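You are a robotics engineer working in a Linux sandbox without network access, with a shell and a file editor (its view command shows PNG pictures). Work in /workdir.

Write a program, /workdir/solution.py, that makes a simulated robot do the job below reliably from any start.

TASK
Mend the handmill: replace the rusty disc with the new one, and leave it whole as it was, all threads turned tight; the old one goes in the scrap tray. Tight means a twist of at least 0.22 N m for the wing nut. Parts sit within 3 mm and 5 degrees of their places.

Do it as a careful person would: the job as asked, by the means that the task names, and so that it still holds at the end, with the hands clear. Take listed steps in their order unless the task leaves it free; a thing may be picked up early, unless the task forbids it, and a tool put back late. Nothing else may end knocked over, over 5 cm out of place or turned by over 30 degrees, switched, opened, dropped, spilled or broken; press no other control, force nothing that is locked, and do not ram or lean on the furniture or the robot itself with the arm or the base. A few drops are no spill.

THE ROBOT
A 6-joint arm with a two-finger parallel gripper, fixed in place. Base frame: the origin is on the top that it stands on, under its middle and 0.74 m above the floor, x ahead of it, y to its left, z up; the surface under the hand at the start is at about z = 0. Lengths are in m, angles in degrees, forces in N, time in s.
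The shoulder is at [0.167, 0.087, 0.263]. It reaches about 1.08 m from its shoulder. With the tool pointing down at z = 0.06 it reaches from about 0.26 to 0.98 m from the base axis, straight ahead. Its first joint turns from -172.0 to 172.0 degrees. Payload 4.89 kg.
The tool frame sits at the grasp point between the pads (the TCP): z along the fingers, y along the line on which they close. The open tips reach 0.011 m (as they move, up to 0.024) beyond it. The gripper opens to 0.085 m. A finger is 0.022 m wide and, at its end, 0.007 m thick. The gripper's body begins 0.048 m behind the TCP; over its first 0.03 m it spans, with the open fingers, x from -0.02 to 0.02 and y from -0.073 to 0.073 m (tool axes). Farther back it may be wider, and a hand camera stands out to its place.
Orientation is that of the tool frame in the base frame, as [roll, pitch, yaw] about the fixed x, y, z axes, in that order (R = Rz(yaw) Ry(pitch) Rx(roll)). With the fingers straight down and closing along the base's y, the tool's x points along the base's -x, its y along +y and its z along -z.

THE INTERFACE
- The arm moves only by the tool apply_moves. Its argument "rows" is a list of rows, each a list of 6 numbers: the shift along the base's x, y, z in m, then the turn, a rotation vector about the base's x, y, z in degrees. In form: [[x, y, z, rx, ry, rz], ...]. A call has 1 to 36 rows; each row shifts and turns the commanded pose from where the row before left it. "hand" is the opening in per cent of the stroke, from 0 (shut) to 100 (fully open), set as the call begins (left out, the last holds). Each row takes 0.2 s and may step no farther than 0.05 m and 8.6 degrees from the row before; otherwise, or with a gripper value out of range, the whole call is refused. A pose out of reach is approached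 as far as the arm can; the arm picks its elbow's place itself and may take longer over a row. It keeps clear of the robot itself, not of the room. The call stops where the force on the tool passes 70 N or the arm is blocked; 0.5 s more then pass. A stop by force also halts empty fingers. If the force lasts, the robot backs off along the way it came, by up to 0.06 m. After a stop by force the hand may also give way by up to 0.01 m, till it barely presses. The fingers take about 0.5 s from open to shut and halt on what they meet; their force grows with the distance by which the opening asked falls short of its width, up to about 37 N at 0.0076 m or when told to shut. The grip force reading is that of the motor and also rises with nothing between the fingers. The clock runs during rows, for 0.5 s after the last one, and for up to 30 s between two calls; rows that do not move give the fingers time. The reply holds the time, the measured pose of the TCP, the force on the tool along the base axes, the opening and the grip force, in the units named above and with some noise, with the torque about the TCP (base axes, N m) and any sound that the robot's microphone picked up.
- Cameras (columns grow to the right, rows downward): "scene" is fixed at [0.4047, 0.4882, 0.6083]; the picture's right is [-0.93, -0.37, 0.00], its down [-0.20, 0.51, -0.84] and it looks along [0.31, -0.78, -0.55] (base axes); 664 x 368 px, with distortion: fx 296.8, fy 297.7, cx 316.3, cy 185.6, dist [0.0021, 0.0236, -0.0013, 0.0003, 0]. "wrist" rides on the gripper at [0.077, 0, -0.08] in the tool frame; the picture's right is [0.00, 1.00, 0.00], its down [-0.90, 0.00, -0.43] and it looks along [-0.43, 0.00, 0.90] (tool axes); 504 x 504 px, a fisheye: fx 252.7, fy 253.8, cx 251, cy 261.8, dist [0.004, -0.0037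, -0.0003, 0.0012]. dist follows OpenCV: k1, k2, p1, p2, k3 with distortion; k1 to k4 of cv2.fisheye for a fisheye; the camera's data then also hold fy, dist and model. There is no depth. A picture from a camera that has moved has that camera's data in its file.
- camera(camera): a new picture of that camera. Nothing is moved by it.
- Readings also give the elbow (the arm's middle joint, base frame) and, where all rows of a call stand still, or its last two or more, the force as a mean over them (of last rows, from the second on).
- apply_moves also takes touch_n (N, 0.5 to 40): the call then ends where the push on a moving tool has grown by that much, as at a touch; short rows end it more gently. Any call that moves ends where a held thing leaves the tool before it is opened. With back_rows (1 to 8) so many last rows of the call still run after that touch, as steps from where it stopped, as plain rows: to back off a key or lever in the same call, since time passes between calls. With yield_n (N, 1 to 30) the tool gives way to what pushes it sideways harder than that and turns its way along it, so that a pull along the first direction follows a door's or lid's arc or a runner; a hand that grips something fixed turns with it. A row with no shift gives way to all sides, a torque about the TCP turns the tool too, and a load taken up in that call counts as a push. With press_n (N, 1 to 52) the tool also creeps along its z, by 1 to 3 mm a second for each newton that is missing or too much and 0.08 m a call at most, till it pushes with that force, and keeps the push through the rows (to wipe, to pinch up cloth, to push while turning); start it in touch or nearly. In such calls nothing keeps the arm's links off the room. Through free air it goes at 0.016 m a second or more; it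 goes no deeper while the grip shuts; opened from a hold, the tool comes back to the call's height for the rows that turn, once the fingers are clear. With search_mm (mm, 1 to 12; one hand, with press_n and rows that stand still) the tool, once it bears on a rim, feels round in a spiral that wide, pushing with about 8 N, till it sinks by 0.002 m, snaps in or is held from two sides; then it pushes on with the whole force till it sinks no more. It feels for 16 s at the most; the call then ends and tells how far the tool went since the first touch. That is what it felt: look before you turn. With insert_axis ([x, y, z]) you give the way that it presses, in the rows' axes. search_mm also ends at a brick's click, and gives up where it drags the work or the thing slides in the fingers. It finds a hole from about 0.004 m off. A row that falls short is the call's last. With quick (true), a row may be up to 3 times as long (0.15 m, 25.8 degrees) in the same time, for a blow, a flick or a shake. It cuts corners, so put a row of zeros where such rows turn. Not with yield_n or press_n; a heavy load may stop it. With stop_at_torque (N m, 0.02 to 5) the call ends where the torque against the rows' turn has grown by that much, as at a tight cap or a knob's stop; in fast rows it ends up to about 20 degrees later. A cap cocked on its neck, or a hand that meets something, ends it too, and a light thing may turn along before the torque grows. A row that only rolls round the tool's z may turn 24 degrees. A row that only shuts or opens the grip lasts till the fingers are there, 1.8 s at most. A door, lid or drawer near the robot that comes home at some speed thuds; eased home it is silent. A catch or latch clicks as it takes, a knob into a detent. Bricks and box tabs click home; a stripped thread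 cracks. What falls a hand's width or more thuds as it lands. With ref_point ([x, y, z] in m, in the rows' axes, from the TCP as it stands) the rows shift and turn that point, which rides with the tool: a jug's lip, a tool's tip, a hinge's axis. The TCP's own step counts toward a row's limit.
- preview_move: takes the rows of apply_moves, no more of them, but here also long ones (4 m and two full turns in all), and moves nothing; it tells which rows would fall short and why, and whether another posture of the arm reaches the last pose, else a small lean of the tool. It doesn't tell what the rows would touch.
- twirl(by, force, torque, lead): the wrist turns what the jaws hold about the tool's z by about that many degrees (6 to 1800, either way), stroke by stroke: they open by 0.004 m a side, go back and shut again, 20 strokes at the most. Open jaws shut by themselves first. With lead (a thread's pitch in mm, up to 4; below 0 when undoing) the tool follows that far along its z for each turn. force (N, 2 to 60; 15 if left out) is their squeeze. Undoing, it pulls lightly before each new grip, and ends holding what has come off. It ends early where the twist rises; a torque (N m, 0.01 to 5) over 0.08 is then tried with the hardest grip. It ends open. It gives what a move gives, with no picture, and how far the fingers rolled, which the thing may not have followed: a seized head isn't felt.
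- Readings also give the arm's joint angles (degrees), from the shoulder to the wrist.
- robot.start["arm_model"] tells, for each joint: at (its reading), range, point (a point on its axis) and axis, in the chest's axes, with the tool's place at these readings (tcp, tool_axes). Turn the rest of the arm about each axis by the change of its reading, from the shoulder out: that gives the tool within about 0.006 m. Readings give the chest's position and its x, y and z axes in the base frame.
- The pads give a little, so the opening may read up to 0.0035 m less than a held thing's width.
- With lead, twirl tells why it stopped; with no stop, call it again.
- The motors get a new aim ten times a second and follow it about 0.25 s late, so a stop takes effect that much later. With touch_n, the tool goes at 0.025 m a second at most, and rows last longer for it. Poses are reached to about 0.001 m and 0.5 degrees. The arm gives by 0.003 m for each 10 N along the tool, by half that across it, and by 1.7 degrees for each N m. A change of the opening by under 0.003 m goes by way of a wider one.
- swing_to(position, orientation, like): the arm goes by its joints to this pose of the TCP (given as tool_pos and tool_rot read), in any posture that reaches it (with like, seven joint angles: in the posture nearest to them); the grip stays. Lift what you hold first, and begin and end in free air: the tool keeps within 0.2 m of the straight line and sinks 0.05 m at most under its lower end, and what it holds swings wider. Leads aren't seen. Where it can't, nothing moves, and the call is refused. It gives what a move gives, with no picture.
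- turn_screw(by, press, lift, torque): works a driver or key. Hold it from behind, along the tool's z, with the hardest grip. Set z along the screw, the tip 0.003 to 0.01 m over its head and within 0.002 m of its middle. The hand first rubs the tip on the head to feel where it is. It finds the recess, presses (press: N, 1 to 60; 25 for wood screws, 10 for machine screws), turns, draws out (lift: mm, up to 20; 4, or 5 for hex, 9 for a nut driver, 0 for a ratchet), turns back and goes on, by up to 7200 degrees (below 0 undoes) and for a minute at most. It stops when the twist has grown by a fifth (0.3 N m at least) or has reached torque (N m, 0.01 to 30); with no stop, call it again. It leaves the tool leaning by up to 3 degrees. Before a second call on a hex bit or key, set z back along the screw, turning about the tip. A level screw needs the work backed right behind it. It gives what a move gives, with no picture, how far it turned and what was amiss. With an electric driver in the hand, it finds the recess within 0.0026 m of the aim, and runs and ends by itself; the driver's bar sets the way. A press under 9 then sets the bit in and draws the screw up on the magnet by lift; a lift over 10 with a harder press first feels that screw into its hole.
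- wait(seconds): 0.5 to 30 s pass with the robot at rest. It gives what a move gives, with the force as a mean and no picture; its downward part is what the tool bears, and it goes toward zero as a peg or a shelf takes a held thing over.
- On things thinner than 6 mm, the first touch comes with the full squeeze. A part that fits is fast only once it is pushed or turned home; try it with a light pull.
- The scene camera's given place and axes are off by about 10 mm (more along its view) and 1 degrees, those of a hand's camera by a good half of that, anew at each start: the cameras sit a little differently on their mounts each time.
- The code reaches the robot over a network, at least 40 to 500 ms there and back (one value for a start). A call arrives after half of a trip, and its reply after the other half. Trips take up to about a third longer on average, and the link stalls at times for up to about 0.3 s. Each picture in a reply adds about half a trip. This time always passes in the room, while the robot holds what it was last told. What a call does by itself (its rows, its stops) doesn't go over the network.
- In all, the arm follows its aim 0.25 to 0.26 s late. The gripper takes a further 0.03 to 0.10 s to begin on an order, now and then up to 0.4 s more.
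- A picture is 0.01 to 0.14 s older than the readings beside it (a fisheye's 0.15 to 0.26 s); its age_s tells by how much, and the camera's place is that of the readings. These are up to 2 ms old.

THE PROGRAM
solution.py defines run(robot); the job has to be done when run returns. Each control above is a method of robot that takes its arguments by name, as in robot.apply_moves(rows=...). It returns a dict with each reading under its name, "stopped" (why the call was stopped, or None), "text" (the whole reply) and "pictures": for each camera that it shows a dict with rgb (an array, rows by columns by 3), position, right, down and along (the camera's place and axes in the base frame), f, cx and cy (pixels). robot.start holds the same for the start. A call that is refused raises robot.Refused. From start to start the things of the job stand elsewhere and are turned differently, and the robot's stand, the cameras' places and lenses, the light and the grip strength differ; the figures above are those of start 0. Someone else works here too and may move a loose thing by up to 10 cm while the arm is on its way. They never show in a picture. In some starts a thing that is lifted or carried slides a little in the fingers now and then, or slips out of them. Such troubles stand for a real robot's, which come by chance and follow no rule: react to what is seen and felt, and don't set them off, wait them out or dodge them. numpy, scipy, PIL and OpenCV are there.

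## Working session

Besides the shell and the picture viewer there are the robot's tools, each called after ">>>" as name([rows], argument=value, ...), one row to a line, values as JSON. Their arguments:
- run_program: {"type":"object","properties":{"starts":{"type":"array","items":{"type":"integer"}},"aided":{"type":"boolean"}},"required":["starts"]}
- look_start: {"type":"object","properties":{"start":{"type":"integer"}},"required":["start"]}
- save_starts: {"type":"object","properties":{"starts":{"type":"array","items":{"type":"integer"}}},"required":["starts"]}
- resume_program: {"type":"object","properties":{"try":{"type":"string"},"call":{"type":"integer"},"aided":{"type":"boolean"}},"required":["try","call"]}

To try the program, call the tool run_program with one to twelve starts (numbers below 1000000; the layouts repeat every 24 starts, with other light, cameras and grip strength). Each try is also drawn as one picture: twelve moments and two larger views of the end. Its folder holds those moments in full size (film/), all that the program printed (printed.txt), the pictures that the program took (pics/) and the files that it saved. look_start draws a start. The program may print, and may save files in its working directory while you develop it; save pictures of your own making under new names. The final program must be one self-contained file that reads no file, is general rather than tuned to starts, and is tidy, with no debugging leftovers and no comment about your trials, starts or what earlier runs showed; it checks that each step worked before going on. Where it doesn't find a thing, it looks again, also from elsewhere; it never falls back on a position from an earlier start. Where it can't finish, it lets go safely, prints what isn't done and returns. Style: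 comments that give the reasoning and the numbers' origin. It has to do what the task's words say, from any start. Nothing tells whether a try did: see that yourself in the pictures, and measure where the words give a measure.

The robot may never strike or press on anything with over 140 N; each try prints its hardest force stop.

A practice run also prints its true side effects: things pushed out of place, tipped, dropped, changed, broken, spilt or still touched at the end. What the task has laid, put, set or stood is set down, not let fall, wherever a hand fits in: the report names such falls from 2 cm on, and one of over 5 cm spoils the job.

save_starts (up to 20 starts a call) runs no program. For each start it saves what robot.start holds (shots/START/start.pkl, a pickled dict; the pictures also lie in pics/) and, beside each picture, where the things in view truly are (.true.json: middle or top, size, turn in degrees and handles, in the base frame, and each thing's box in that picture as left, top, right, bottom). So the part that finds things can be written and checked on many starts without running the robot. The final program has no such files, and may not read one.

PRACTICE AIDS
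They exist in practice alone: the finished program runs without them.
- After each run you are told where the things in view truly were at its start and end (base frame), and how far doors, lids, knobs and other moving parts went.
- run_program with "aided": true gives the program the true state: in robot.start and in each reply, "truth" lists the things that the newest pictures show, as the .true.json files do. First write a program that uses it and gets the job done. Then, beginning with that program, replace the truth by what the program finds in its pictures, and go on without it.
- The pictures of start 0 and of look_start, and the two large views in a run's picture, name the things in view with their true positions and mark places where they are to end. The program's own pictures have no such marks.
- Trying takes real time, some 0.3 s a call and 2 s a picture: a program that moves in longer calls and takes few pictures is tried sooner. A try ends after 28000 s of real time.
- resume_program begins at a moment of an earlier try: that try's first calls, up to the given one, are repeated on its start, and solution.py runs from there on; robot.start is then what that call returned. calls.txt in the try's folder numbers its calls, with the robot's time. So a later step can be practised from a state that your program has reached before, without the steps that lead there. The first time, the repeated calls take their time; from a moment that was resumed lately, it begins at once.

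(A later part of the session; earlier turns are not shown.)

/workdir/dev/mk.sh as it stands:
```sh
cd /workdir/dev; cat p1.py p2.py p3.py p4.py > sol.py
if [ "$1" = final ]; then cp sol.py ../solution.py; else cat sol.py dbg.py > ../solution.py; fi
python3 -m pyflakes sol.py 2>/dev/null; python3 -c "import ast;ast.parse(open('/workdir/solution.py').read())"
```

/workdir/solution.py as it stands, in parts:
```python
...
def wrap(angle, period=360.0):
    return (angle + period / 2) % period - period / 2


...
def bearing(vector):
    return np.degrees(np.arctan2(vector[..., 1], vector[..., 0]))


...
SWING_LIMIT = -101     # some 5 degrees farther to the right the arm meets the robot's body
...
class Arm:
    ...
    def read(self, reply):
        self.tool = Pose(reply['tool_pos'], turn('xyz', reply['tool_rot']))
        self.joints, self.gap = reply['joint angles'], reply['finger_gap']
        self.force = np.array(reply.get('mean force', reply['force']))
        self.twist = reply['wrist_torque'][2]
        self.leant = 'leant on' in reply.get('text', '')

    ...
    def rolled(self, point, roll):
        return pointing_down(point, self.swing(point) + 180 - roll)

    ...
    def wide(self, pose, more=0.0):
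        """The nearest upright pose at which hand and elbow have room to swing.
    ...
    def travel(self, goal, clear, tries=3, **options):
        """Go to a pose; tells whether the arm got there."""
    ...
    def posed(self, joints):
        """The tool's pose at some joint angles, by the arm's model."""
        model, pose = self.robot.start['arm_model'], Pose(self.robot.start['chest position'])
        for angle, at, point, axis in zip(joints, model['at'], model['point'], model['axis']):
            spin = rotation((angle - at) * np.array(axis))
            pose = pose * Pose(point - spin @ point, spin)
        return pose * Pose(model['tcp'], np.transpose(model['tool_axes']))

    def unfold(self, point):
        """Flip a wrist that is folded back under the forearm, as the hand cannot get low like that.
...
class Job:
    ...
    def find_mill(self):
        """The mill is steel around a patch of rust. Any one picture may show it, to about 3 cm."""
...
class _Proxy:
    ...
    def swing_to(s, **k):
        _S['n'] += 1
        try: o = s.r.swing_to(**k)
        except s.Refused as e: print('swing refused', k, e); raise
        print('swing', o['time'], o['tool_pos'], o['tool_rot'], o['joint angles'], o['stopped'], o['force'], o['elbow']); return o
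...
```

>>> run_program(starts=[6026,8258,8066,9110,9022,7206,5043,5044], aided=true)

```text
start 6026: the program ran to its end; ended at 45 s after 32 calls; force stops 0; side effects: none; picture: runs/059_start6026/film.png
truly, at the start (base frame, m): handmill body middle [0.165, 0.497, 0.07], turned 45.0 degrees; new disc middle [0.042, 0.36, 0.013], turned 9.0 degrees; mill yoke middle [0.172, 0.489, 0.117], turned 45.0 degrees; wing nut middle [0.127, 0.444, 0.14], turned 45.0 degrees; wing nut middle [0.218, 0.534, 0.14], turned 45.0 degrees; rusty disc middle [0.172, 0.489, 0.099], turned 45.0 degrees; scrap tray top [0.335, 0.69, 0.004], turned 18.0 degrees
truly, at the end (base frame, m): handmill body middle [0.165, 0.497, 0.07], turned 45.0 degrees; new disc middle [0.042, 0.36, 0.013], turned 9.0 degrees; mill yoke middle [0.172, 0.489, 0.117], turned 45.0 degrees; wing nut middle [0.127, 0.444, 0.14], turned 45.0 degrees; wing nut middle [0.218, 0.534, 0.14], turned 45.0 degrees; rusty disc middle [0.172, 0.489, 0.099], turned 45.0 degrees; scrap tray top [0.335, 0.69, 0.004], turned 18.0 degrees; mill parts board middle [-0.141, 0.286, 0.005], turned 45.0 degrees
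swing 2.6 [0.1457, 0.3379, 0.4814] [-179.1, -1.1, -152.6] [53.4, 5.1, 0.0, 79.9, 263.6, -90.3, -154.0] None [-0.7, 0.3, 1.0] [0.0768, 0.0357, 0.6867]
swing 4.6 [-0.0509, 0.4246, 0.7497] [-107.8, -36.9, 91.0] [53.2, 5.1, 0.0, 79.7, 204.0, -30.1, -102.6] None [-0.1, -1.0, 0.1] [0.078, 0.0358, 0.6855]
swing 6.6 [0.1351, 0.6725, 0.7452] [-122.2, 61.9, -2.2] [53.1, 5.1, 0.0, 80.0, 144.7, 29.7, -51.3] None [0.9, -0.1, -1.3] [0.078, 0.0358, 0.6855]
swing 8.6 [0.2697, 0.5024, 0.4783] [179.7, 0.1, -127.1] [53.0, 4.9, 0.0, 80.1, 85.1, 89.7, 0.1] None [0.0, 0.9, -0.3] [0.0754, 0.0339, 0.6865]
surveyed <172.0 488.0 0.0 y42.0 t0.0> 0.0
t 44.3 calls 32

start 8258: the program ran to its end; ended at 56 s after 37 calls; force stops 0; side effects: none; picture: runs/059_start8258/film.png
truly, at the start (base frame, m): handmill body middle [0.166, 0.496, 0.07], turned 45.0 degrees; new disc middle [0.043, 0.36, 0.013], turned 9.0 degrees; mill yoke middle [0.173, 0.489, 0.117], turned 45.0 degrees; wing nut middle [0.127, 0.444, 0.14], turned 45.0 degrees; wing nut middle [0.218, 0.534, 0.14], turned 45.0 degrees; rusty disc middle [0.173, 0.489, 0.099], turned 45.0 degrees; scrap tray top [0.335, 0.69, 0.004], turned 18.0 degrees
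truly, at the end (base frame, m): handmill body middle [0.166, 0.496, 0.07], turned 45.0 degrees; new disc middle [0.043, 0.36, 0.013], turned 9.0 degrees; mill yoke middle [0.173, 0.489, 0.117], turned 45.0 degrees; wing nut middle [0.127, 0.444, 0.14], turned 45.0 degrees; wing nut middle [0.218, 0.534, 0.14], turned 45.0 degrees; rusty disc middle [0.173, 0.489, 0.099], turned 45.0 degrees; scrap tray top [0.335, 0.69, 0.004], turned 18.0 degrees; mill parts board middle [-0.141, 0.286, 0.005], turned 45.0 degrees
flipped [107.6, 3.9, 0.0, 79.1, 263.2, -90.1, -72.5] 9.6
swing 12.8 [0.1459, 0.3363, 0.4814] [-177.9, 0.4, 125.4] [52.8, 5.1, 0.0, 80.0, 263.0, -89.7, -72.6] None [0.0, -0.3, -0.8] [0.0764, 0.035, 0.6865]
swing 14.8 [-0.0495, 0.4254, 0.7503] [-104.6, 15.9, 75.9] [53.0, 5.2, 0.0, 79.8, 203.7, -30.2, -48.2] None [-0.5, 0.5, 0.5] [0.0752, 0.0353, 0.6866]
swing 16.9 [0.1372, 0.672, 0.7446] [168.2, 75.0, -75.6] [52.9, 5.0, 0.0, 80.1, 144.5, 29.9, -24.0] None [-0.3, 0.1, 0.2] [0.0764, 0.0326, 0.6888]
swing 18.9 [0.2712, 0.5013, 0.4787] [179.9, 0.3, -127.2] [52.8, 4.8, 0.0, 80.3, 85.4, 89.9, 0.1] None [0.4, 0.0, -0.5] [0.076, 0.0301, 0.6886]
surveyed <172.0 490.0 0.0 y42.0 t0.0> 0.0
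t 55.4 calls 32

start 8066: the program ran to its end; ended at 59 s after 37 calls; force stops 0; side effects: none; picture: runs/059_start8066/film.png
truly, at the start (base frame, m): handmill body middle [0.166, 0.496, 0.07], turned 45.0 degrees; new disc middle [0.043, 0.36, 0.013], turned 9.0 degrees; mill yoke middle [0.173, 0.489, 0.117], turned 45.0 degrees; wing nut middle [0.127, 0.444, 0.14], turned 45.0 degrees; wing nut middle [0.218, 0.534, 0.14], turned 45.0 degrees; rusty disc middle [0.173, 0.489, 0.099], turned 45.0 degrees; scrap tray top [0.335, 0.69, 0.004], turned 18.0 degrees
truly, at the end (base frame, m): handmill body middle [0.166, 0.496, 0.07], turned 45.0 degrees; new disc middle [0.043, 0.36, 0.013], turned 9.0 degrees; mill yoke middle [0.173, 0.489, 0.117], turned 45.0 degrees; wing nut middle [0.127, 0.444, 0.14], turned 45.0 degrees; wing nut middle [0.218, 0.534, 0.14], turned 45.0 degrees; rusty disc middle [0.173, 0.489, 0.099], turned 45.0 degrees; scrap tray top [0.335, 0.69, 0.004], turned 18.0 degrees; mill parts board middle [-0.141, 0.286, 0.005], turned 45.0 degrees
flipped [7.3, 4.0, 0.0, 79.1, 263.0, -90.0, -172.6] 9.2
swing 12.6 [0.1569, 0.3322, 0.4819] [-179.8, -1.9, -136.5] [50.9, 4.9, 0.0, 80.2, 263.2, -89.9, -172.6] None [0.3, -0.2, -0.9] [0.0802, 0.0332, 0.6879]
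swing 14.7 [-0.0348, 0.4286, 0.7501] [-111.4, -48.2, 94.3] [51.0, 5.2, 0.0, 79.7, 203.8, -30.2, -114.7] None [0.3, -0.6, 0.2] [0.0778, 0.0341, 0.6879]
swing 16.8 [0.1606, 0.6691, 0.7447] [-117.5, 56.8, 1.2] [50.8, 5.1, 0.0, 80.0, 144.3, 29.6, -57.5] None [0.1, 1.4, 0.0] [0.0795, 0.0342, 0.6859]
swing 18.9 [0.2887, 0.4938, 0.4781] [-179.9, 0.3, -129.1] [50.9, 4.8, 0.0, 80.3, 85.4, 90.1, 0.0] None [0.8, 0.2, -0.2] [0.0767, 0.0329, 0.6871]
surveyed <170.0 490.0 0.0 y42.0 t0.0> 0.0
t 58.3 calls 32

start 9110: the program ran to its end; ended at 62 s after 37 calls; force stops 0; side effects: none; picture: runs/059_start9110/film.png
truly, at the start (base frame, m): handmill body middle [0.268, -0.346, 0.07], turned -70.0 degrees; new disc middle [0.427, -0.024, 0.023], turned 69.0 degrees; mill yoke middle [0.258, -0.35, 0.117], turned -70.0 degrees; wing nut middle [0.236, -0.289, 0.14], turned -70.0 degrees; wing nut middle [0.28, -0.41, 0.14], turned -70.0 degrees; rusty disc middle [0.258, -0.35, 0.099], turned -70.0 degrees; scrap tray top [0.212, -0.626, 0.004], turned -73.0 degrees; scrap tray middle [0.212, -0.626, 0.014], turned -73.0 degrees
truly, at the end (base frame, m): handmill body middle [0.268, -0.346, 0.07], turned -70.0 degrees; new disc middle [0.427, -0.024, 0.023], turned 69.0 degrees; mill yoke middle [0.258, -0.35, 0.117], turned -70.0 degrees; wing nut middle [0.236, -0.289, 0.14], turned -70.0 degrees; wing nut middle [0.28, -0.41, 0.14], turned -70.0 degrees; rusty disc middle [0.258, -0.35, 0.099], turned -70.0 degrees; scrap tray top [0.212, -0.626, 0.004], turned -73.0 degrees; scrap tray middle [0.212, -0.626, 0.014], turned -73.0 degrees; mill parts board middle [0.402, -0.002, 0.005], turned -98.0 degrees
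flipped [-114.4, 3.8, 0.0, 79.1, 263.1, -89.8, 65.5] 11.3
swing 15.7 [0.2264, -0.3048, 0.4821] [178.2, 1.1, -149.8] [-84.3, 5.1, 0.0, 79.9, 263.0, -89.7, 65.5] None [-0.6, 0.8, 0.9] [0.0712, -0.0396, 0.6882]
swing 17.8 [0.4295, -0.2373, 0.7502] [128.6, 67.0, 159.4] [-84.1, 5.3, 0.0, 79.4, 203.7, -30.3, 43.9] None [0.8, 0.0, 0.3] [0.0682, -0.0376, 0.688]
swing 20.0 [0.4608, -0.5444, 0.7447] [109.5, 39.3, 82.0] [-84.2, 4.9, 0.0, 79.9, 143.9, 30.1, 21.6] None [0.8, 0.4, 0.3] [0.0694, -0.0345, 0.6851]
swing 22.9 [0.2479, -0.5115, 0.4786] [-179.9, 0.0, 95.9] [-84.0, 5.1, 0.0, 79.8, 84.9, 90.1, 0.0] None [0.9, -0.9, -0.9] [0.0746, -0.0355, 0.6857]
surveyed <260.0 -350.0 0.0 y-72.0 t0.0> 0.0
t 61.4 calls 32

start 9022: the program ran to its end; ended at 53 s after 37 calls; force stops 0; side effects: none; picture: runs/059_start9022/film.png
truly, at the start (base frame, m): handmill body middle [0.327, -0.312, 0.07], turned 165.0 degrees; new disc middle [0.672, -0.25, 0.023], turned -137.0 degrees; mill yoke middle [0.33, -0.302, 0.117], turned 165.0 degrees; wing nut middle [0.392, -0.319, 0.14], turned 165.0 degrees; wing nut middle [0.268, -0.286, 0.14], turned 165.0 degrees; rusty disc middle [0.33, -0.302, 0.099], turned 165.0 degrees; scrap tray top [0.085, -0.289, 0.004], turned 171.0 degrees; mill parts board middle [0.663, -0.213, 0.005], turned -175.0 degrees
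truly, at the end (base frame, m): handmill body middle [0.327, -0.312, 0.07], turned 165.0 degrees; new disc middle [0.672, -0.25, 0.023], turned -137.0 degrees; mill yoke middle [0.33, -0.302, 0.117], turned 165.0 degrees; wing nut middle [0.392, -0.319, 0.14], turned 165.0 degrees; wing nut middle [0.268, -0.286, 0.14], turned 165.0 degrees; rusty disc middle [0.33, -0.302, 0.099], turned 165.0 degrees; scrap tray top [0.085, -0.289, 0.004], turned 171.0 degrees; mill parts board middle [0.663, -0.213, 0.005], turned -175.0 degrees
flipped [-27.7, 3.9, 0.0, 79.1, 263.2, -90.0, 152.2] 8.4
swing 11.4 [0.2827, -0.2662, 0.4818] [178.9, -1.6, 134.8] [-72.9, 5.0, 0.0, 80.0, 263.1, -89.8, 152.3] None [-1.1, -0.5, -0.6] [0.0786, -0.0351, 0.6885]
swing 13.4 [0.4696, -0.1592, 0.75] [104.7, 13.6, 137.9] [-72.6, 5.4, 0.0, 79.3, 204.0, -30.2, 101.9] None [-0.2, -0.1, -0.4] [0.0822, -0.0372, 0.6852]
swing 15.3 [0.5608, -0.4552, 0.7451] [104.7, 11.6, 83.9] [-72.8, 5.1, 0.0, 80.1, 145.0, 29.7, 51.2] None [0.8, 0.2, -0.1] [0.0778, -0.0322, 0.6874]
swing 17.3 [0.3445, -0.4641, 0.4785] [179.8, 0.3, 107.1] [-72.8, 4.8, 0.0, 80.3, 85.4, 89.8, 0.1] None [-0.9, 0.0, -0.9] [0.0773, -0.0342, 0.6872]
surveyed <330.0 -302.0 0.0 y162.0 t0.0> 0.0
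t 52.6 calls 32

start 7206: the program ran to its end; ended at 70 s after 37 calls; force stops 0; side effects: none; picture: runs/059_start7206/film.png
truly, at the start (base frame, m): handmill body middle [0.307, 0.162, 0.07], turned -127.0 degrees; new disc middle [0.37, 0.434, 0.023], turned 79.0 degrees; mill yoke middle [0.299, 0.168, 0.117], turned -127.0 degrees; wing nut middle [0.338, 0.219, 0.14], turned -127.0 degrees; wing nut middle [0.261, 0.116, 0.14], turned -127.0 degrees; rusty disc middle [0.299, 0.168, 0.099], turned -127.0 degrees; scrap tray top [0.283, -0.161, 0.004], turned -99.0 degrees; mill leaflet middle [0.578, -0.105, 0.133], turned -91.0 degrees
truly, at the end (base frame, m): handmill body middle [0.307, 0.162, 0.07], turned -127.0 degrees; new disc middle [0.37, 0.434, 0.023], turned 79.0 degrees; mill yoke middle [0.299, 0.168, 0.117], turned -127.0 degrees; wing nut middle [0.338, 0.219, 0.14], turned -127.0 degrees; wing nut middle [0.261, 0.116, 0.14], turned -127.0 degrees; rusty disc middle [0.299, 0.168, 0.099], turned -127.0 degrees; scrap tray top [0.283, -0.161, 0.004], turned -99.0 degrees; mill parts board middle [0.229, 0.496, 0.005], turned -97.0 degrees
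flipped [-4.6, 4.1, 0.0, 78.9, 262.9, -89.9, 175.3] 10.2
swing 13.7 [0.3514, 0.1863, 0.4824] [180.0, -2.0, -165.6] [9.9, 5.0, 0.0, 80.0, 263.0, -90.1, 175.5] None [0.3, -0.3, -0.2] [0.0928, 0.0137, 0.6837]
swing 16.1 [0.2718, 0.3846, 0.7508] [104.1, -1.5, -143.6] [9.8, 5.2, 0.0, 79.5, 203.6, -30.3, 117.1] None [1.2, -0.4, -0.8] [0.0992, 0.0129, 0.6833]
swing 18.5 [0.5769, 0.4367, 0.7449] [104.8, 4.2, 164.4] [9.7, 5.1, 0.0, 79.9, 144.3, 30.0, 58.5] None [0.1, 0.1, -0.4] [0.0933, 0.0145, 0.6842]
swing 21.0 [0.558, 0.2207, 0.4784] [179.7, 0.2, -170.5] [9.5, 4.9, 0.0, 80.1, 85.2, 89.7, 0.0] None [-0.3, -0.3, 0.1] [0.0943, 0.013, 0.6851]
surveyed <296.0 168.0 0.0 y-126.0 t0.0> 0.0
t 69.0 calls 32

start 5043: the program ran to its end; ended at 65 s after 37 calls; force stops 3, the hardest at 106 N; side effects: none; picture: runs/059_start5043/film.png
truly, at the start (base frame, m): handmill body middle [0.275, -0.312, 0.07], turned -92.0 degrees; new disc middle [0.403, -0.05, 0.023], turned -170.0 degrees; mill yoke middle [0.265, -0.312, 0.117], turned -92.0 degrees; wing nut middle [0.268, -0.248, 0.14], turned -92.0 degrees; wing nut middle [0.262, -0.376, 0.14], turned -92.0 degrees; rusty disc middle [0.265, -0.312, 0.099], turned -92.0 degrees; scrap tray top [0.219, -0.594, 0.004], turned -61.0 degrees; mill leaflet middle [0.568, -0.525, 0.133], turned -94.0 degrees
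truly, at the end (base frame, m): handmill body middle [0.275, -0.312, 0.07], turned -92.0 degrees; new disc middle [0.403, -0.05, 0.023], turned -170.0 degrees; mill yoke middle [0.265, -0.312, 0.117], turned -92.0 degrees; wing nut middle [0.268, -0.248, 0.14], turned -92.0 degrees; wing nut middle [0.262, -0.376, 0.14], turned -92.0 degrees; rusty disc middle [0.265, -0.312, 0.099], turned -92.0 degrees; scrap tray top [0.219, -0.594, 0.004], turned -61.0 degrees; mill parts board middle [0.294, -0.02, 0.005], turned -83.0 degrees; mill leaflet middle [0.568, -0.525, 0.133], turned -94.0 degrees
harness stopped the force on the tool passed its limit at 70 N (the readings are from after the stop); the commanded pose is now the measured one
harness stopped the force on the tool passed its limit at 71 N (the readings are from after the stop); the commanded pose is now the measured one
harness stopped the force on the tool passed its limit at 106 N (the readings are from after the stop); the commanded pose is now the measured one
flipped [-46.7, 3.9, 0.0, 79.1, 263.2, -89.9, 133.4] 10.5
swing 14.5 [0.2325, -0.3009, 0.4815] [178.6, -1.2, 143.6] [-82.9, 5.0, 0.0, 80.0, 263.2, -89.9, 133.4] None [0.1, 0.6, 0.4] [0.0707, -0.0365, 0.6869]
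swing 16.8 [0.4354, -0.2287, 0.7497] [105.7, 25.7, 131.0] [-82.7, 5.2, 0.0, 79.7, 204.0, -30.1, 89.2] None [0.2, 0.7, 0.1] [0.0737, -0.0349, 0.6849]
swing 19.0 [0.4732, -0.5354, 0.7444] [105.5, 17.8, 75.7] [-82.9, 5.0, 0.0, 80.1, 144.4, 29.8, 44.3] None [-0.6, 0.3, -0.2] [0.0717, -0.0325, 0.6864]
swing 21.3 [0.259, -0.5064, 0.4784] [179.7, 0.2, 97.3] [-82.9, 4.8, 0.0, 80.2, 85.3, 89.7, -0.2] None [0.3, 1.2, -0.5] [0.0715, -0.0353, 0.6856]
surveyed <264.0 -310.0 0.0 y-90.0 t0.0> 0.0
t 64.3 calls 32

start 5044: the program ran to its end; ended at 14 s after 9 calls; force stops 5, the hardest at 92 N; side effects: none; picture: runs/059_start5044/film.png
truly, at the start (base frame, m): handmill body middle [0.406, 0.01, 0.07], turned -43.0 degrees; new disc middle [0.322, 0.319, 0.023], turned 118.0 degrees; mill yoke middle [0.399, 0.003, 0.117], turned -43.0 degrees; wing nut middle [0.352, 0.046, 0.14], turned -43.0 degrees; wing nut middle [0.445, -0.041, 0.14], turned -43.0 degrees; rusty disc middle [0.399, 0.003, 0.099], turned -43.0 degrees; scrap tray top [0.571, -0.211, 0.004], turned -17.0 degrees; mill parts board middle [0.239, 0.266, 0.005], turned -48.0 degrees
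truly, at the end (base frame, m): handmill body middle [0.406, 0.01, 0.07], turned -43.0 degrees; new disc middle [0.322, 0.319, 0.023], turned 118.0 degrees; mill yoke middle [0.399, 0.003, 0.117], turned -43.0 degrees; wing nut middle [0.352, 0.046, 0.14], turned -43.0 degrees; wing nut middle [0.445, -0.041, 0.14], turned -43.0 degrees; rusty disc middle [0.399, 0.003, 0.099], turned -43.0 degrees; scrap tray top [0.571, -0.211, 0.004], turned -17.0 degrees
harness stopped the force on the tool passed its limit at 70 N (the readings are from after the stop); the commanded pose is now the measured one
harness stopped the force on the tool passed its limit at 79 N (the readings are from after the stop); the commanded pose is now the measured one
harness stopped the force on the tool passed its limit at 79 N (the readings are from after the stop); the commanded pose is now the measured one
harness stopped the force on the tool passed its limit at 92 N (the readings are from after the stop); the commanded pose is now the measured one
flipped [33.2, 2.1, 0.0, 83.7, 116.7, 55.1, 0.3] 7.8
    ~~~~~~~~~~~~~~^^^^^^^^^^^^^^^^^^^^^^^^^^^^^^
  File "solution.py", line 871, in look_from
    self.arm.travel(self.lookout(pose), self.clear, 1)  # a picture from short of there is of use too
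    ~~~~~~~~~~~~~~~^^^^^^^^^^^^^^^^^^^^^^^^^^^^^^^^^^^
  File "solution.py", line 654, in travel
    raise Stuck('something is in the way of the arm')
<run_path>.Stuck: something is in the way of the arm

t 13.5 calls 4
```

```bash
cd /workdir/dev; sh mk.sh; cat >> ../solution.py <<'E'

def run(robot):
    job = Job(robot); arm = job.arm; centre = job.find_mill().t
    j = arm.joints; a = np.r_[max(bearing(centre[:2] - arm.axis) - 25, SWING_LIMIT), 5, 0, 80, 85, 90, 0]; b = np.r_[a[:4], 263, -90, wrap(j[0] - 180)]
    arm.travel(arm.wide(arm.rolled(np.r_[centre[:2], 0.4], 0)), job.clear)
    for q in [*np.linspace(a, b, 4), np.r_[j[0], b[1:]]]:
        g = arm.posed(q)
        r = robot.swing_to(position=g.t.tolist(), orientation=Rot.from_matrix(g.R).as_euler('xyz', degrees=True).tolist(), like=q.tolist())
        if r['stopped']: print('harness stopped', q, r['stopped']); return
    arm.read(r); f = arm.joints; arm.unfold(centre); print('from', f, 'to', arm.joints)
E
```

```text
(no output)
```

>>> run_program(starts=[5040,5041,5043,5044,5045,5047,5048,5049,5050,5051,5052], aided=true)

```text
start 5040: the program ran to its end; ended at 21 s after 11 calls; force stops 0; side effects: none; picture: runs/060_start5040/film.png
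truly, at the start (base frame, m): handmill body middle [0.326, -0.073, 0.07], turned -172.0 degrees; new disc middle [0.732, 0.078, 0.023], turned 100.0 degrees; mill yoke middle [0.325, -0.064, 0.117], turned -172.0 degrees; wing nut middle [0.388, -0.054, 0.14], turned -172.0 degrees; wing nut middle [0.261, -0.073, 0.14], turned -172.0 degrees; rusty disc middle [0.325, -0.064, 0.099], turned -172.0 degrees; scrap tray top [0.109, -0.283, 0.004], turned -164.0 degrees
truly, at the end (base frame, m): handmill body middle [0.326, -0.073, 0.07], turned -172.0 degrees; new disc middle [0.732, 0.078, 0.023], turned 100.0 degrees; mill yoke middle [0.325, -0.064, 0.117], turned -172.0 degrees; wing nut middle [0.388, -0.054, 0.14], turned -172.0 degrees; wing nut middle [0.261, -0.073, 0.14], turned -172.0 degrees; rusty disc middle [0.325, -0.064, 0.099], turned -172.0 degrees; scrap tray top [0.109, -0.283, 0.004], turned -164.0 degrees
from [5.7, 5.1, 0.0, 79.9, 262.9, -90.0, -174.1] to [-39.6, 4.8, 0.0, 80.2, 85.2, 89.9, 0.0]

start 5041: the program ran to its end; ended at 21 s after 11 calls; force stops 0; side effects: none; picture: runs/060_start5041/film.png
truly, at the start (base frame, m): handmill body middle [0.446, -0.07, 0.07], turned -76.0 degrees; new disc middle [0.297, 0.171, 0.023], turned 9.0 degrees; mill yoke middle [0.436, -0.072, 0.117], turned -76.0 degrees; wing nut middle [0.421, -0.01, 0.14], turned -76.0 degrees; wing nut middle [0.451, -0.134, 0.14], turned -76.0 degrees; rusty disc middle [0.436, -0.072, 0.099], turned -76.0 degrees; scrap tray top [0.624, -0.293, 0.004], turned -63.0 degrees; mill leaflet middle [0.794, -0.006, 0.133], turned -45.0 degrees
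truly, at the end (base frame, m): handmill body middle [0.446, -0.07, 0.07], turned -76.0 degrees; new disc middle [0.297, 0.171, 0.023], turned 9.0 degrees; mill yoke middle [0.436, -0.072, 0.117], turned -76.0 degrees; wing nut middle [0.421, -0.01, 0.14], turned -76.0 degrees; wing nut middle [0.451, -0.134, 0.14], turned -76.0 degrees; rusty disc middle [0.436, -0.072, 0.099], turned -76.0 degrees; scrap tray top [0.624, -0.293, 0.004], turned -63.0 degrees
from [6.3, 5.1, 0.0, 79.9, 263.0, -90.3, -173.8] to [-38.4, 4.8, 0.0, 80.4, 85.4, 89.9, 0.0]

start 5043: the program ran to its end; ended at 24 s after 11 calls; force stops 0; side effects: none; picture: runs/060_start5043/film.png
truly, at the start (base frame, m): handmill body middle [0.275, -0.312, 0.07], turned -92.0 degrees; new disc middle [0.403, -0.05, 0.023], turned -170.0 degrees; mill yoke middle [0.265, -0.312, 0.117], turned -92.0 degrees; wing nut middle [0.268, -0.248, 0.14], turned -92.0 degrees; wing nut middle [0.262, -0.376, 0.14], turned -92.0 degrees; rusty disc middle [0.265, -0.312, 0.099], turned -92.0 degrees; scrap tray top [0.219, -0.594, 0.004], turned -61.0 degrees; mill leaflet middle [0.568, -0.525, 0.133], turned -94.0 degrees
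truly, at the end (base frame, m): handmill body middle [0.275, -0.312, 0.07], turned -92.0 degrees; new disc middle [0.403, -0.05, 0.023], turned -170.0 degrees; mill yoke middle [0.265, -0.312, 0.117], turned -92.0 degrees; wing nut middle [0.268, -0.248, 0.14], turned -92.0 degrees; wing nut middle [0.262, -0.376, 0.14], turned -92.0 degrees; rusty disc middle [0.265, -0.312, 0.099], turned -92.0 degrees; scrap tray top [0.219, -0.594, 0.004], turned -61.0 degrees
from [-46.5, 5.0, 0.0, 80.0, 263.0, -90.1, 133.5] to [-83.0, 5.0, 0.0, 80.1, 85.1, 89.9, -0.2]

start 5044: the program ran to its end; ended at 25 s after 11 calls; force stops 0; side effects: none; picture: runs/060_start5044/film.png
truly, at the start (base frame, m): handmill body middle [0.406, 0.01, 0.07], turned -43.0 degrees; new disc middle [0.322, 0.319, 0.023], turned 118.0 degrees; mill yoke middle [0.399, 0.003, 0.117], turned -43.0 degrees; wing nut middle [0.352, 0.046, 0.14], turned -43.0 degrees; wing nut middle [0.445, -0.041, 0.14], turned -43.0 degrees; rusty disc middle [0.399, 0.003, 0.099], turned -43.0 degrees; scrap tray top [0.571, -0.211, 0.004], turned -17.0 degrees; mill parts board middle [0.239, 0.266, 0.005], turned -48.0 degrees
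truly, at the end (base frame, m): handmill body middle [0.406, 0.01, 0.07], turned -43.0 degrees; new disc middle [0.322, 0.319, 0.023], turned 118.0 degrees; mill yoke middle [0.399, 0.003, 0.117], turned -43.0 degrees; wing nut middle [0.352, 0.046, 0.14], turned -43.0 degrees; wing nut middle [0.445, -0.041, 0.14], turned -43.0 degrees; rusty disc middle [0.399, 0.003, 0.099], turned -43.0 degrees; scrap tray top [0.571, -0.211, 0.004], turned -17.0 degrees
from [34.8, 5.0, 0.0, 80.0, 263.0, -90.1, -145.3] to [-27.2, 5.0, 0.0, 79.9, 84.9, 89.9, 0.0]

start 5045: the program ran to its end; ended at 21 s after 11 calls; force stops 0; side effects: none; picture: runs/060_start5045/film.png
truly, at the start (base frame, m): handmill body middle [0.342, 0.011, 0.07], turned -165.0 degrees; new disc middle [0.558, 0.185, 0.022], turned -28.0 degrees; mill yoke middle [0.339, 0.02, 0.117], turned -165.0 degrees; wing nut middle [0.401, 0.037, 0.14], turned -165.0 degrees; wing nut middle [0.277, 0.004, 0.14], turned -165.0 degrees; rusty disc middle [0.339, 0.02, 0.099], turned -165.0 degrees; scrap tray top [0.214, -0.245, 0.004], turned -144.0 degrees; mill leaflet middle [0.408, -0.38, 0.133], turned -133.0 degrees; scrap tray middle [0.214, -0.245, 0.014], turned -144.0 degrees
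truly, at the end (base frame, m): handmill body middle [0.342, 0.011, 0.07], turned -165.0 degrees; new disc middle [0.558, 0.185, 0.022], turned -28.0 degrees; mill yoke middle [0.339, 0.02, 0.117], turned -165.0 degrees; wing nut middle [0.401, 0.037, 0.14], turned -165.0 degrees; wing nut middle [0.277, 0.004, 0.14], turned -165.0 degrees; rusty disc middle [0.339, 0.02, 0.099], turned -165.0 degrees; scrap tray top [0.214, -0.245, 0.004], turned -144.0 degrees
from [-55.0, 5.0, 0.0, 80.1, 263.0, -90.1, 124.9] to [-15.5, 4.7, 0.0, 80.4, 85.4, 89.9, 0.2]

start 5047: the program ran to its end; ended at 24 s after 11 calls; force stops 0; side effects: none; picture: runs/060_start5047/film.png
truly, at the start (base frame, m): handmill body middle [0.49, -0.143, 0.07], turned -39.0 degrees; new disc middle [0.429, 0.105, 0.021], turned 102.0 degrees; mill yoke middle [0.484, -0.151, 0.117], turned -39.0 degrees; wing nut middle [0.434, -0.11, 0.14], turned -39.0 degrees; wing nut middle [0.534, -0.191, 0.14], turned -39.0 degrees; rusty disc middle [0.484, -0.151, 0.099], turned -39.0 degrees; scrap tray top [0.714, -0.36, 0.004], turned -65.0 degrees; mill parts board middle [0.33, 0.229, 0.005], turned -25.0 degrees
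truly, at the end (base frame, m): handmill body middle [0.49, -0.143, 0.07], turned -39.0 degrees; new disc middle [0.429, 0.105, 0.021], turned 102.0 degrees; mill yoke middle [0.484, -0.151, 0.117], turned -39.0 degrees; wing nut middle [0.434, -0.11, 0.14], turned -39.0 degrees; wing nut middle [0.534, -0.191, 0.14], turned -39.0 degrees; rusty disc middle [0.484, -0.151, 0.099], turned -39.0 degrees; scrap tray top [0.714, -0.36, 0.004], turned -65.0 degrees
from [4.3, 5.1, 0.0, 79.9, 263.1, -90.2, -175.3] to [-46.2, 4.8, 0.0, 80.3, 85.2, 89.9, 0.0]

start 5048: the program ran to its end; ended at 18 s after 11 calls; force stops 0; side effects: none; picture: runs/060_start5048/film.png
truly, at the start (base frame, m): handmill body middle [0.359, -0.212, 0.07], turned 142.0 degrees; new disc middle [0.771, -0.344, 0.023], turned -100.0 degrees; mill yoke middle [0.365, -0.204, 0.117], turned 142.0 degrees; wing nut middle [0.415, -0.244, 0.14], turned 142.0 degrees; wing nut middle [0.314, -0.165, 0.14], turned 142.0 degrees; rusty disc middle [0.365, -0.204, 0.099], turned 142.0 degrees; scrap tray top [0.071, -0.278, 0.004], turned -170.0 degrees
truly, at the end (base frame, m): handmill body middle [0.359, -0.212, 0.07], turned 142.0 degrees; new disc middle [0.771, -0.344, 0.023], turned -100.0 degrees; mill yoke middle [0.365, -0.204, 0.117], turned 142.0 degrees; wing nut middle [0.415, -0.244, 0.14], turned 142.0 degrees; wing nut middle [0.314, -0.165, 0.14], turned 142.0 degrees; rusty disc middle [0.365, -0.204, 0.099], turned 142.0 degrees; scrap tray top [0.071, -0.278, 0.004], turned -170.0 degrees
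from [-62.9, 4.9, 0.0, 80.2, 263.0, -90.0, 116.9] to [-60.3, 4.8, 0.0, 80.3, 85.2, 90.1, -0.2]

start 5049: the program ran to its end; ended at 22 s after 11 calls; force stops 0; side effects: none; picture: runs/060_start5049/film.png
truly, at the start (base frame, m): handmill body middle [0.445, -0.071, 0.07], turned -10.0 degrees; new disc middle [0.283, 0.257, 0.023], turned 15.0 degrees; mill yoke middle [0.443, -0.081, 0.117], turned -10.0 degrees; wing nut middle [0.38, -0.069, 0.14], turned -10.0 degrees; wing nut middle [0.506, -0.092, 0.14], turned -10.0 degrees; rusty disc middle [0.443, -0.081, 0.099], turned -10.0 degrees; scrap tray top [0.643, -0.26, 0.004], turned -44.0 degrees
truly, at the end (base frame, m): handmill body middle [0.445, -0.071, 0.07], turned -10.0 degrees; new disc middle [0.283, 0.257, 0.023], turned 15.0 degrees; mill yoke middle [0.443, -0.081, 0.117], turned -10.0 degrees; wing nut middle [0.38, -0.069, 0.14], turned -10.0 degrees; wing nut middle [0.506, -0.092, 0.14], turned -10.0 degrees; rusty disc middle [0.443, -0.081, 0.099], turned -10.0 degrees; scrap tray top [0.643, -0.26, 0.004], turned -44.0 degrees
from [8.1, 5.2, 0.0, 79.9, 262.9, -90.3, -172.0] to [-35.0, 4.9, 0.0, 80.1, 85.1, 89.8, 0.0]

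start 5050: the program ran to its end; ended at 22 s after 11 calls; force stops 0; side effects: none; picture: runs/060_start5050/film.png
truly, at the start (base frame, m): handmill body middle [0.371, -0.292, 0.07], turned -158.0 degrees; new disc middle [0.669, -0.317, 0.023], turned 24.0 degrees; mill yoke middle [0.367, -0.283, 0.117], turned -158.0 degrees; wing nut middle [0.426, -0.26, 0.14], turned -158.0 degrees; wing nut middle [0.307, -0.307, 0.14], turned -158.0 degrees; rusty disc middle [0.367, -0.283, 0.099], turned -158.0 degrees; scrap tray top [0.116, -0.284, 0.004], turned -165.0 degrees
truly, at the end (base frame, m): handmill body middle [0.371, -0.292, 0.07], turned -158.0 degrees; new disc middle [0.669, -0.317, 0.023], turned 24.0 degrees; mill yoke middle [0.367, -0.283, 0.117], turned -158.0 degrees; wing nut middle [0.426, -0.26, 0.14], turned -158.0 degrees; wing nut middle [0.307, -0.307, 0.14], turned -158.0 degrees; rusty disc middle [0.367, -0.283, 0.099], turned -158.0 degrees; scrap tray top [0.116, -0.284, 0.004], turned -165.0 degrees
from [-6.8, 4.9, 0.0, 80.0, 263.0, -90.4, 173.3] to [-66.5, 4.6, 0.0, 80.4, 85.4, 89.8, -0.3]

start 5051: the program ran to its end; ended at 17 s after 11 calls; force stops 0; side effects: none; picture: runs/060_start5051/film.png
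truly, at the start (base frame, m): handmill body middle [0.408, 0.211, 0.07], turned 27.0 degrees; new disc middle [0.071, 0.412, 0.023], turned -52.0 degrees; mill yoke middle [0.413, 0.202, 0.117], turned 27.0 degrees; wing nut middle [0.356, 0.173, 0.14], turned 27.0 degrees; wing nut middle [0.47, 0.231, 0.14], turned 27.0 degrees; rusty disc middle [0.413, 0.202, 0.099], turned 27.0 degrees; scrap tray top [0.672, 0.232, 0.004], turned 17.0 degrees; scrap tray middle [0.672, 0.232, 0.014], turned 17.0 degrees; mill leaflet middle [0.707, 0.517, 0.133], turned -10.0 degrees
truly, at the end (base frame, m): handmill body middle [0.408, 0.211, 0.07], turned 27.0 degrees; new disc middle [0.071, 0.412, 0.023], turned -52.0 degrees; mill yoke middle [0.413, 0.202, 0.117], turned 27.0 degrees; wing nut middle [0.356, 0.173, 0.14], turned 27.0 degrees; wing nut middle [0.47, 0.231, 0.14], turned 27.0 degrees; rusty disc middle [0.413, 0.202, 0.099], turned 27.0 degrees; scrap tray top [0.672, 0.232, 0.004], turned 17.0 degrees
from [11.3, 4.9, 0.0, 80.1, 263.0, -90.0, -168.8] to [5.5, 4.8, 0.0, 80.2, 85.1, 89.6, -0.3]

start 5052: the program ran to its end; ended at 21 s after 11 calls; force stops 0; side effects: none; picture: runs/060_start5052/film.png
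truly, at the start (base frame, m): handmill body middle [0.492, -0.132, 0.07], turned -74.0 degrees; new disc middle [0.438, 0.155, 0.023], turned -139.0 degrees; mill yoke middle [0.483, -0.135, 0.117], turned -74.0 degrees; wing nut middle [0.465, -0.074, 0.14], turned -74.0 degrees; wing nut middle [0.501, -0.196, 0.14], turned -74.0 degrees; rusty disc middle [0.483, -0.135, 0.099], turned -74.0 degrees; scrap tray top [0.715, -0.304, 0.004], turned -35.0 degrees
truly, at the end (base frame, m): handmill body middle [0.492, -0.132, 0.07], turned -74.0 degrees; new disc middle [0.438, 0.155, 0.023], turned -139.0 degrees; mill yoke middle [0.483, -0.135, 0.117], turned -74.0 degrees; wing nut middle [0.465, -0.074, 0.14], turned -74.0 degrees; wing nut middle [0.501, -0.196, 0.14], turned -74.0 degrees; rusty disc middle [0.483, -0.135, 0.099], turned -74.0 degrees; scrap tray top [0.715, -0.304, 0.004], turned -35.0 degrees
from [-63.3, 5.0, 0.0, 80.0, 263.1, -90.0, 116.9] to [-40.9, 4.9, 0.0, 80.1, 85.2, 90.0, -0.1]
```

>>> run_program(starts=[5077,5079,5033,5034,5035,5036,5037,5039], aided=true)

```text
start 5077: the program ran to its end; ended at 18 s after 11 calls; force stops 0; side effects: none; picture: runs/061_start5077/film.png
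truly, at the start (base frame, m): handmill body middle [0.507, -0.167, 0.07], turned -52.0 degrees; new disc middle [0.504, 0.086, 0.013], turned -136.0 degrees; mill yoke middle [0.499, -0.173, 0.117], turned -52.0 degrees; wing nut middle [0.46, -0.123, 0.14], turned -52.0 degrees; wing nut middle [0.539, -0.224, 0.14], turned -52.0 degrees; rusty disc middle [0.499, -0.173, 0.099], turned -52.0 degrees; scrap tray top [0.658, -0.372, 0.004], turned -31.0 degrees
truly, at the end (base frame, m): handmill body middle [0.507, -0.167, 0.07], turned -52.0 degrees; new disc middle [0.504, 0.086, 0.013], turned -136.0 degrees; mill yoke middle [0.499, -0.173, 0.117], turned -52.0 degrees; wing nut middle [0.46, -0.123, 0.14], turned -52.0 degrees; wing nut middle [0.539, -0.224, 0.14], turned -52.0 degrees; rusty disc middle [0.499, -0.173, 0.099], turned -52.0 degrees; scrap tray top [0.658, -0.372, 0.004], turned -31.0 degrees
from [-27.3, 4.9, 0.0, 80.1, 263.1, -90.0, 152.7] to [-47.2, 4.9, 0.0, 80.1, 85.0, 90.0, 0.1]

start 5079: the program ran to its end; ended at 20 s after 11 calls; force stops 0; side effects: none; picture: runs/061_start5079/film.png
truly, at the start (base frame, m): handmill body middle [0.349, -0.082, 0.07], turned -135.0 degrees; new disc middle [0.566, -0.002, 0.013], turned 45.0 degrees; mill yoke middle [0.342, -0.075, 0.117], turned -135.0 degrees; wing nut middle [0.387, -0.03, 0.14], turned -135.0 degrees; wing nut middle [0.297, -0.121, 0.14], turned -135.0 degrees; rusty disc middle [0.342, -0.075, 0.099], turned -135.0 degrees; scrap tray top [0.21, -0.269, 0.004], turned -155.0 degrees; mill leaflet middle [0.442, -0.358, 0.133], turned -132.0 degrees
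truly, at the end (base frame, m): handmill body middle [0.349, -0.082, 0.07], turned -135.0 degrees; new disc middle [0.566, -0.002, 0.013], turned 45.0 degrees; mill yoke middle [0.342, -0.075, 0.117], turned -135.0 degrees; wing nut middle [0.387, -0.03, 0.14], turned -135.0 degrees; wing nut middle [0.297, -0.121, 0.14], turned -135.0 degrees; rusty disc middle [0.342, -0.075, 0.099], turned -135.0 degrees; scrap tray top [0.21, -0.269, 0.004], turned -155.0 degrees; mill leaflet middle [0.442, -0.358, 0.133], turned -132.0 degrees
from [-23.8, 5.2, 0.0, 79.8, 262.9, -90.4, 156.1] to [-40.7, 4.8, 0.0, 80.3, 85.4, 89.9, 0.1]

start 5033: the program ran to its end; ended at 21 s after 11 calls; force stops 0; side effects: none; picture: runs/061_start5033/film.png
truly, at the start (base frame, m): handmill body middle [0.376, -0.296, 0.07], turned 171.0 degrees; new disc middle [0.664, -0.384, 0.023], turned -149.0 degrees; mill yoke middle [0.377, -0.286, 0.117], turned 171.0 degrees; wing nut middle [0.44, -0.296, 0.14], turned 171.0 degrees; wing nut middle [0.314, -0.275, 0.14], turned 171.0 degrees; rusty disc middle [0.377, -0.286, 0.099], turned 171.0 degrees; scrap tray top [0.121, -0.267, 0.004], turned 159.0 degrees; mill leaflet middle [0.157, -0.571, 0.133], turned 176.0 degrees
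truly, at the end (base frame, m): handmill body middle [0.376, -0.296, 0.07], turned 171.0 degrees; new disc middle [0.664, -0.384, 0.023], turned -149.0 degrees; mill yoke middle [0.377, -0.286, 0.117], turned 171.0 degrees; wing nut middle [0.44, -0.296, 0.14], turned 171.0 degrees; wing nut middle [0.314, -0.275, 0.14], turned 171.0 degrees; rusty disc middle [0.377, -0.286, 0.099], turned 171.0 degrees; scrap tray top [0.121, -0.267, 0.004], turned 159.0 degrees
from [-88.2, 4.8, 0.0, 80.1, 263.2, -89.9, 91.8] to [-68.8, 4.8, 0.0, 80.2, 85.3, 89.7, -0.2]

start 5034: the program ran to its end; ended at 20 s after 11 calls; force stops 0; side effects: none; picture: runs/061_start5034/film.png
truly, at the start (base frame, m): handmill body middle [0.425, -0.317, 0.07], turned 180.0 degrees; new disc middle [0.669, -0.339, 0.023], turned 36.0 degrees; mill yoke middle [0.425, -0.307, 0.117], turned 180.0 degrees; wing nut middle [0.489, -0.307, 0.14], turned 180.0 degrees; wing nut middle [0.361, -0.307, 0.14], turned 180.0 degrees; rusty disc middle [0.425, -0.307, 0.099], turned 180.0 degrees; scrap tray top [0.147, -0.286, 0.004], turned -145.0 degrees
truly, at the end (base frame, m): handmill body middle [0.425, -0.317, 0.07], turned 180.0 degrees; new disc middle [0.669, -0.339, 0.023], turned 36.0 degrees; mill yoke middle [0.425, -0.307, 0.117], turned 180.0 degrees; wing nut middle [0.489, -0.307, 0.14], turned 180.0 degrees; wing nut middle [0.361, -0.307, 0.14], turned 180.0 degrees; rusty disc middle [0.425, -0.307, 0.099], turned 180.0 degrees; scrap tray top [0.147, -0.286, 0.004], turned -145.0 degrees
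from [-20.7, 5.1, 0.0, 79.8, 263.0, -90.4, 159.3] to [-64.7, 4.7, 0.0, 80.4, 85.5, 89.8, -0.1]

start 5035: the program ran to its end; ended at 22 s after 11 calls; force stops 0; side effects: none; picture: runs/061_start5035/film.png
truly, at the start (base frame, m): handmill body middle [0.377, -0.199, 0.07], turned 166.0 degrees; new disc middle [0.647, -0.35, 0.023], turned 99.0 degrees; mill yoke middle [0.38, -0.19, 0.117], turned 166.0 degrees; wing nut middle [0.442, -0.206, 0.14], turned 166.0 degrees; wing nut middle [0.318, -0.174, 0.14], turned 166.0 degrees; rusty disc middle [0.38, -0.19, 0.099], turned 166.0 degrees; scrap tray top [0.126, -0.281, 0.004], turned 175.0 degrees; mill leaflet middle [0.07, -0.538, 0.133], turned 164.0 degrees; scrap tray middle [0.126, -0.281, 0.014], turned 175.0 degrees
truly, at the end (base frame, m): handmill body middle [0.377, -0.199, 0.07], turned 166.0 degrees; new disc middle [0.647, -0.35, 0.023], turned 99.0 degrees; mill yoke middle [0.38, -0.19, 0.117], turned 166.0 degrees; wing nut middle [0.442, -0.206, 0.14], turned 166.0 degrees; wing nut middle [0.318, -0.174, 0.14], turned 166.0 degrees; rusty disc middle [0.38, -0.19, 0.099], turned 166.0 degrees; scrap tray top [0.126, -0.281, 0.004], turned 175.0 degrees
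from [-92.2, 4.9, 0.0, 80.1, 263.0, -90.1, 87.7] to [-57.8, 4.9, 0.0, 80.2, 85.2, 89.8, 0.0]

start 5036: the program ran to its end; ended at 21 s after 11 calls; force stops 0; side effects: none; picture: runs/061_start5036/film.png
truly, at the start (base frame, m): handmill body middle [0.39, -0.191, 0.07], turned -177.0 degrees; new disc middle [0.611, -0.199, 0.023], turned 10.0 degrees; mill yoke middle [0.389, -0.181, 0.117], turned -177.0 degrees; wing nut middle [0.453, -0.178, 0.14], turned -177.0 degrees; wing nut middle [0.325, -0.184, 0.14], turned -177.0 degrees; rusty disc middle [0.389, -0.181, 0.099], turned -177.0 degrees; scrap tray top [0.159, -0.302, 0.004], turned -162.0 degrees; mill leaflet middle [0.129, -0.532, 0.133], turned -175.0 degrees
truly, at the end (base frame, m): handmill body middle [0.39, -0.191, 0.07], turned -177.0 degrees; new disc middle [0.611, -0.199, 0.023], turned 10.0 degrees; mill yoke middle [0.389, -0.181, 0.117], turned -177.0 degrees; wing nut middle [0.453, -0.178, 0.14], turned -177.0 degrees; wing nut middle [0.325, -0.184, 0.14], turned -177.0 degrees; rusty disc middle [0.389, -0.181, 0.099], turned -177.0 degrees; scrap tray top [0.159, -0.302, 0.004], turned -162.0 degrees
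from [-79.1, 4.8, 0.0, 80.3, 263.1, -90.0, 100.9] to [-52.8, 4.6, 0.0, 80.5, 85.4, 89.7, -0.1]

start 5037: the program ran to its end; ended at 22 s after 11 calls; force stops 0; side effects: none; picture: runs/061_start5037/film.png
truly, at the start (base frame, m): handmill body middle [0.478, -0.142, 0.07], turned -80.0 degrees; new disc middle [0.437, 0.183, 0.023], turned 99.0 degrees; mill yoke middle [0.468, -0.144, 0.117], turned -80.0 degrees; wing nut middle [0.457, -0.081, 0.14], turned -80.0 degrees; wing nut middle [0.479, -0.207, 0.14], turned -80.0 degrees; rusty disc middle [0.468, -0.144, 0.099], turned -80.0 degrees; scrap tray top [0.722, -0.327, 0.004], turned -52.0 degrees; mill parts board middle [0.301, 0.14, 0.005], turned -34.0 degrees
truly, at the end (base frame, m): handmill body middle [0.478, -0.142, 0.07], turned -80.0 degrees; new disc middle [0.437, 0.183, 0.023], turned 99.0 degrees; mill yoke middle [0.468, -0.144, 0.117], turned -80.0 degrees; wing nut middle [0.457, -0.081, 0.14], turned -80.0 degrees; wing nut middle [0.479, -0.207, 0.14], turned -80.0 degrees; rusty disc middle [0.468, -0.144, 0.099], turned -80.0 degrees; scrap tray top [0.722, -0.327, 0.004], turned -52.0 degrees
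from [14.1, 5.0, 0.0, 80.1, 263.1, -90.3, -166.0] to [-43.2, 4.8, 0.0, 80.2, 85.3, 89.8, -0.2]

start 5039: the program ran to its end; ended at 21 s after 11 calls; force stops 0; side effects: none; picture: runs/061_start5039/film.png
truly, at the start (base frame, m): handmill body middle [0.361, -0.265, 0.07], turned -162.0 degrees; new disc middle [0.696, -0.359, 0.023], turned -85.0 degrees; mill yoke middle [0.358, -0.255, 0.117], turned -162.0 degrees; wing nut middle [0.419, -0.235, 0.14], turned -162.0 degrees; wing nut middle [0.297, -0.275, 0.14], turned -162.0 degrees; rusty disc middle [0.358, -0.255, 0.099], turned -162.0 degrees; scrap tray top [0.116, -0.286, 0.004], turned 177.0 degrees; mill leaflet middle [0.161, -0.55, 0.133], turned 179.0 degrees; scrap tray middle [0.116, -0.286, 0.014], turned 177.0 degrees
truly, at the end (base frame, m): handmill body middle [0.361, -0.265, 0.07], turned -162.0 degrees; new disc middle [0.696, -0.359, 0.023], turned -85.0 degrees; mill yoke middle [0.358, -0.255, 0.117], turned -162.0 degrees; wing nut middle [0.419, -0.235, 0.14], turned -162.0 degrees; wing nut middle [0.297, -0.275, 0.14], turned -162.0 degrees; rusty disc middle [0.358, -0.255, 0.099], turned -162.0 degrees; scrap tray top [0.116, -0.286, 0.004], turned 177.0 degrees
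from [-99.4, 5.0, 0.0, 80.0, 262.9, -89.9, 80.5] to [-66.2, 4.9, 0.0, 80.2, 85.1, 89.8, -0.3]
```

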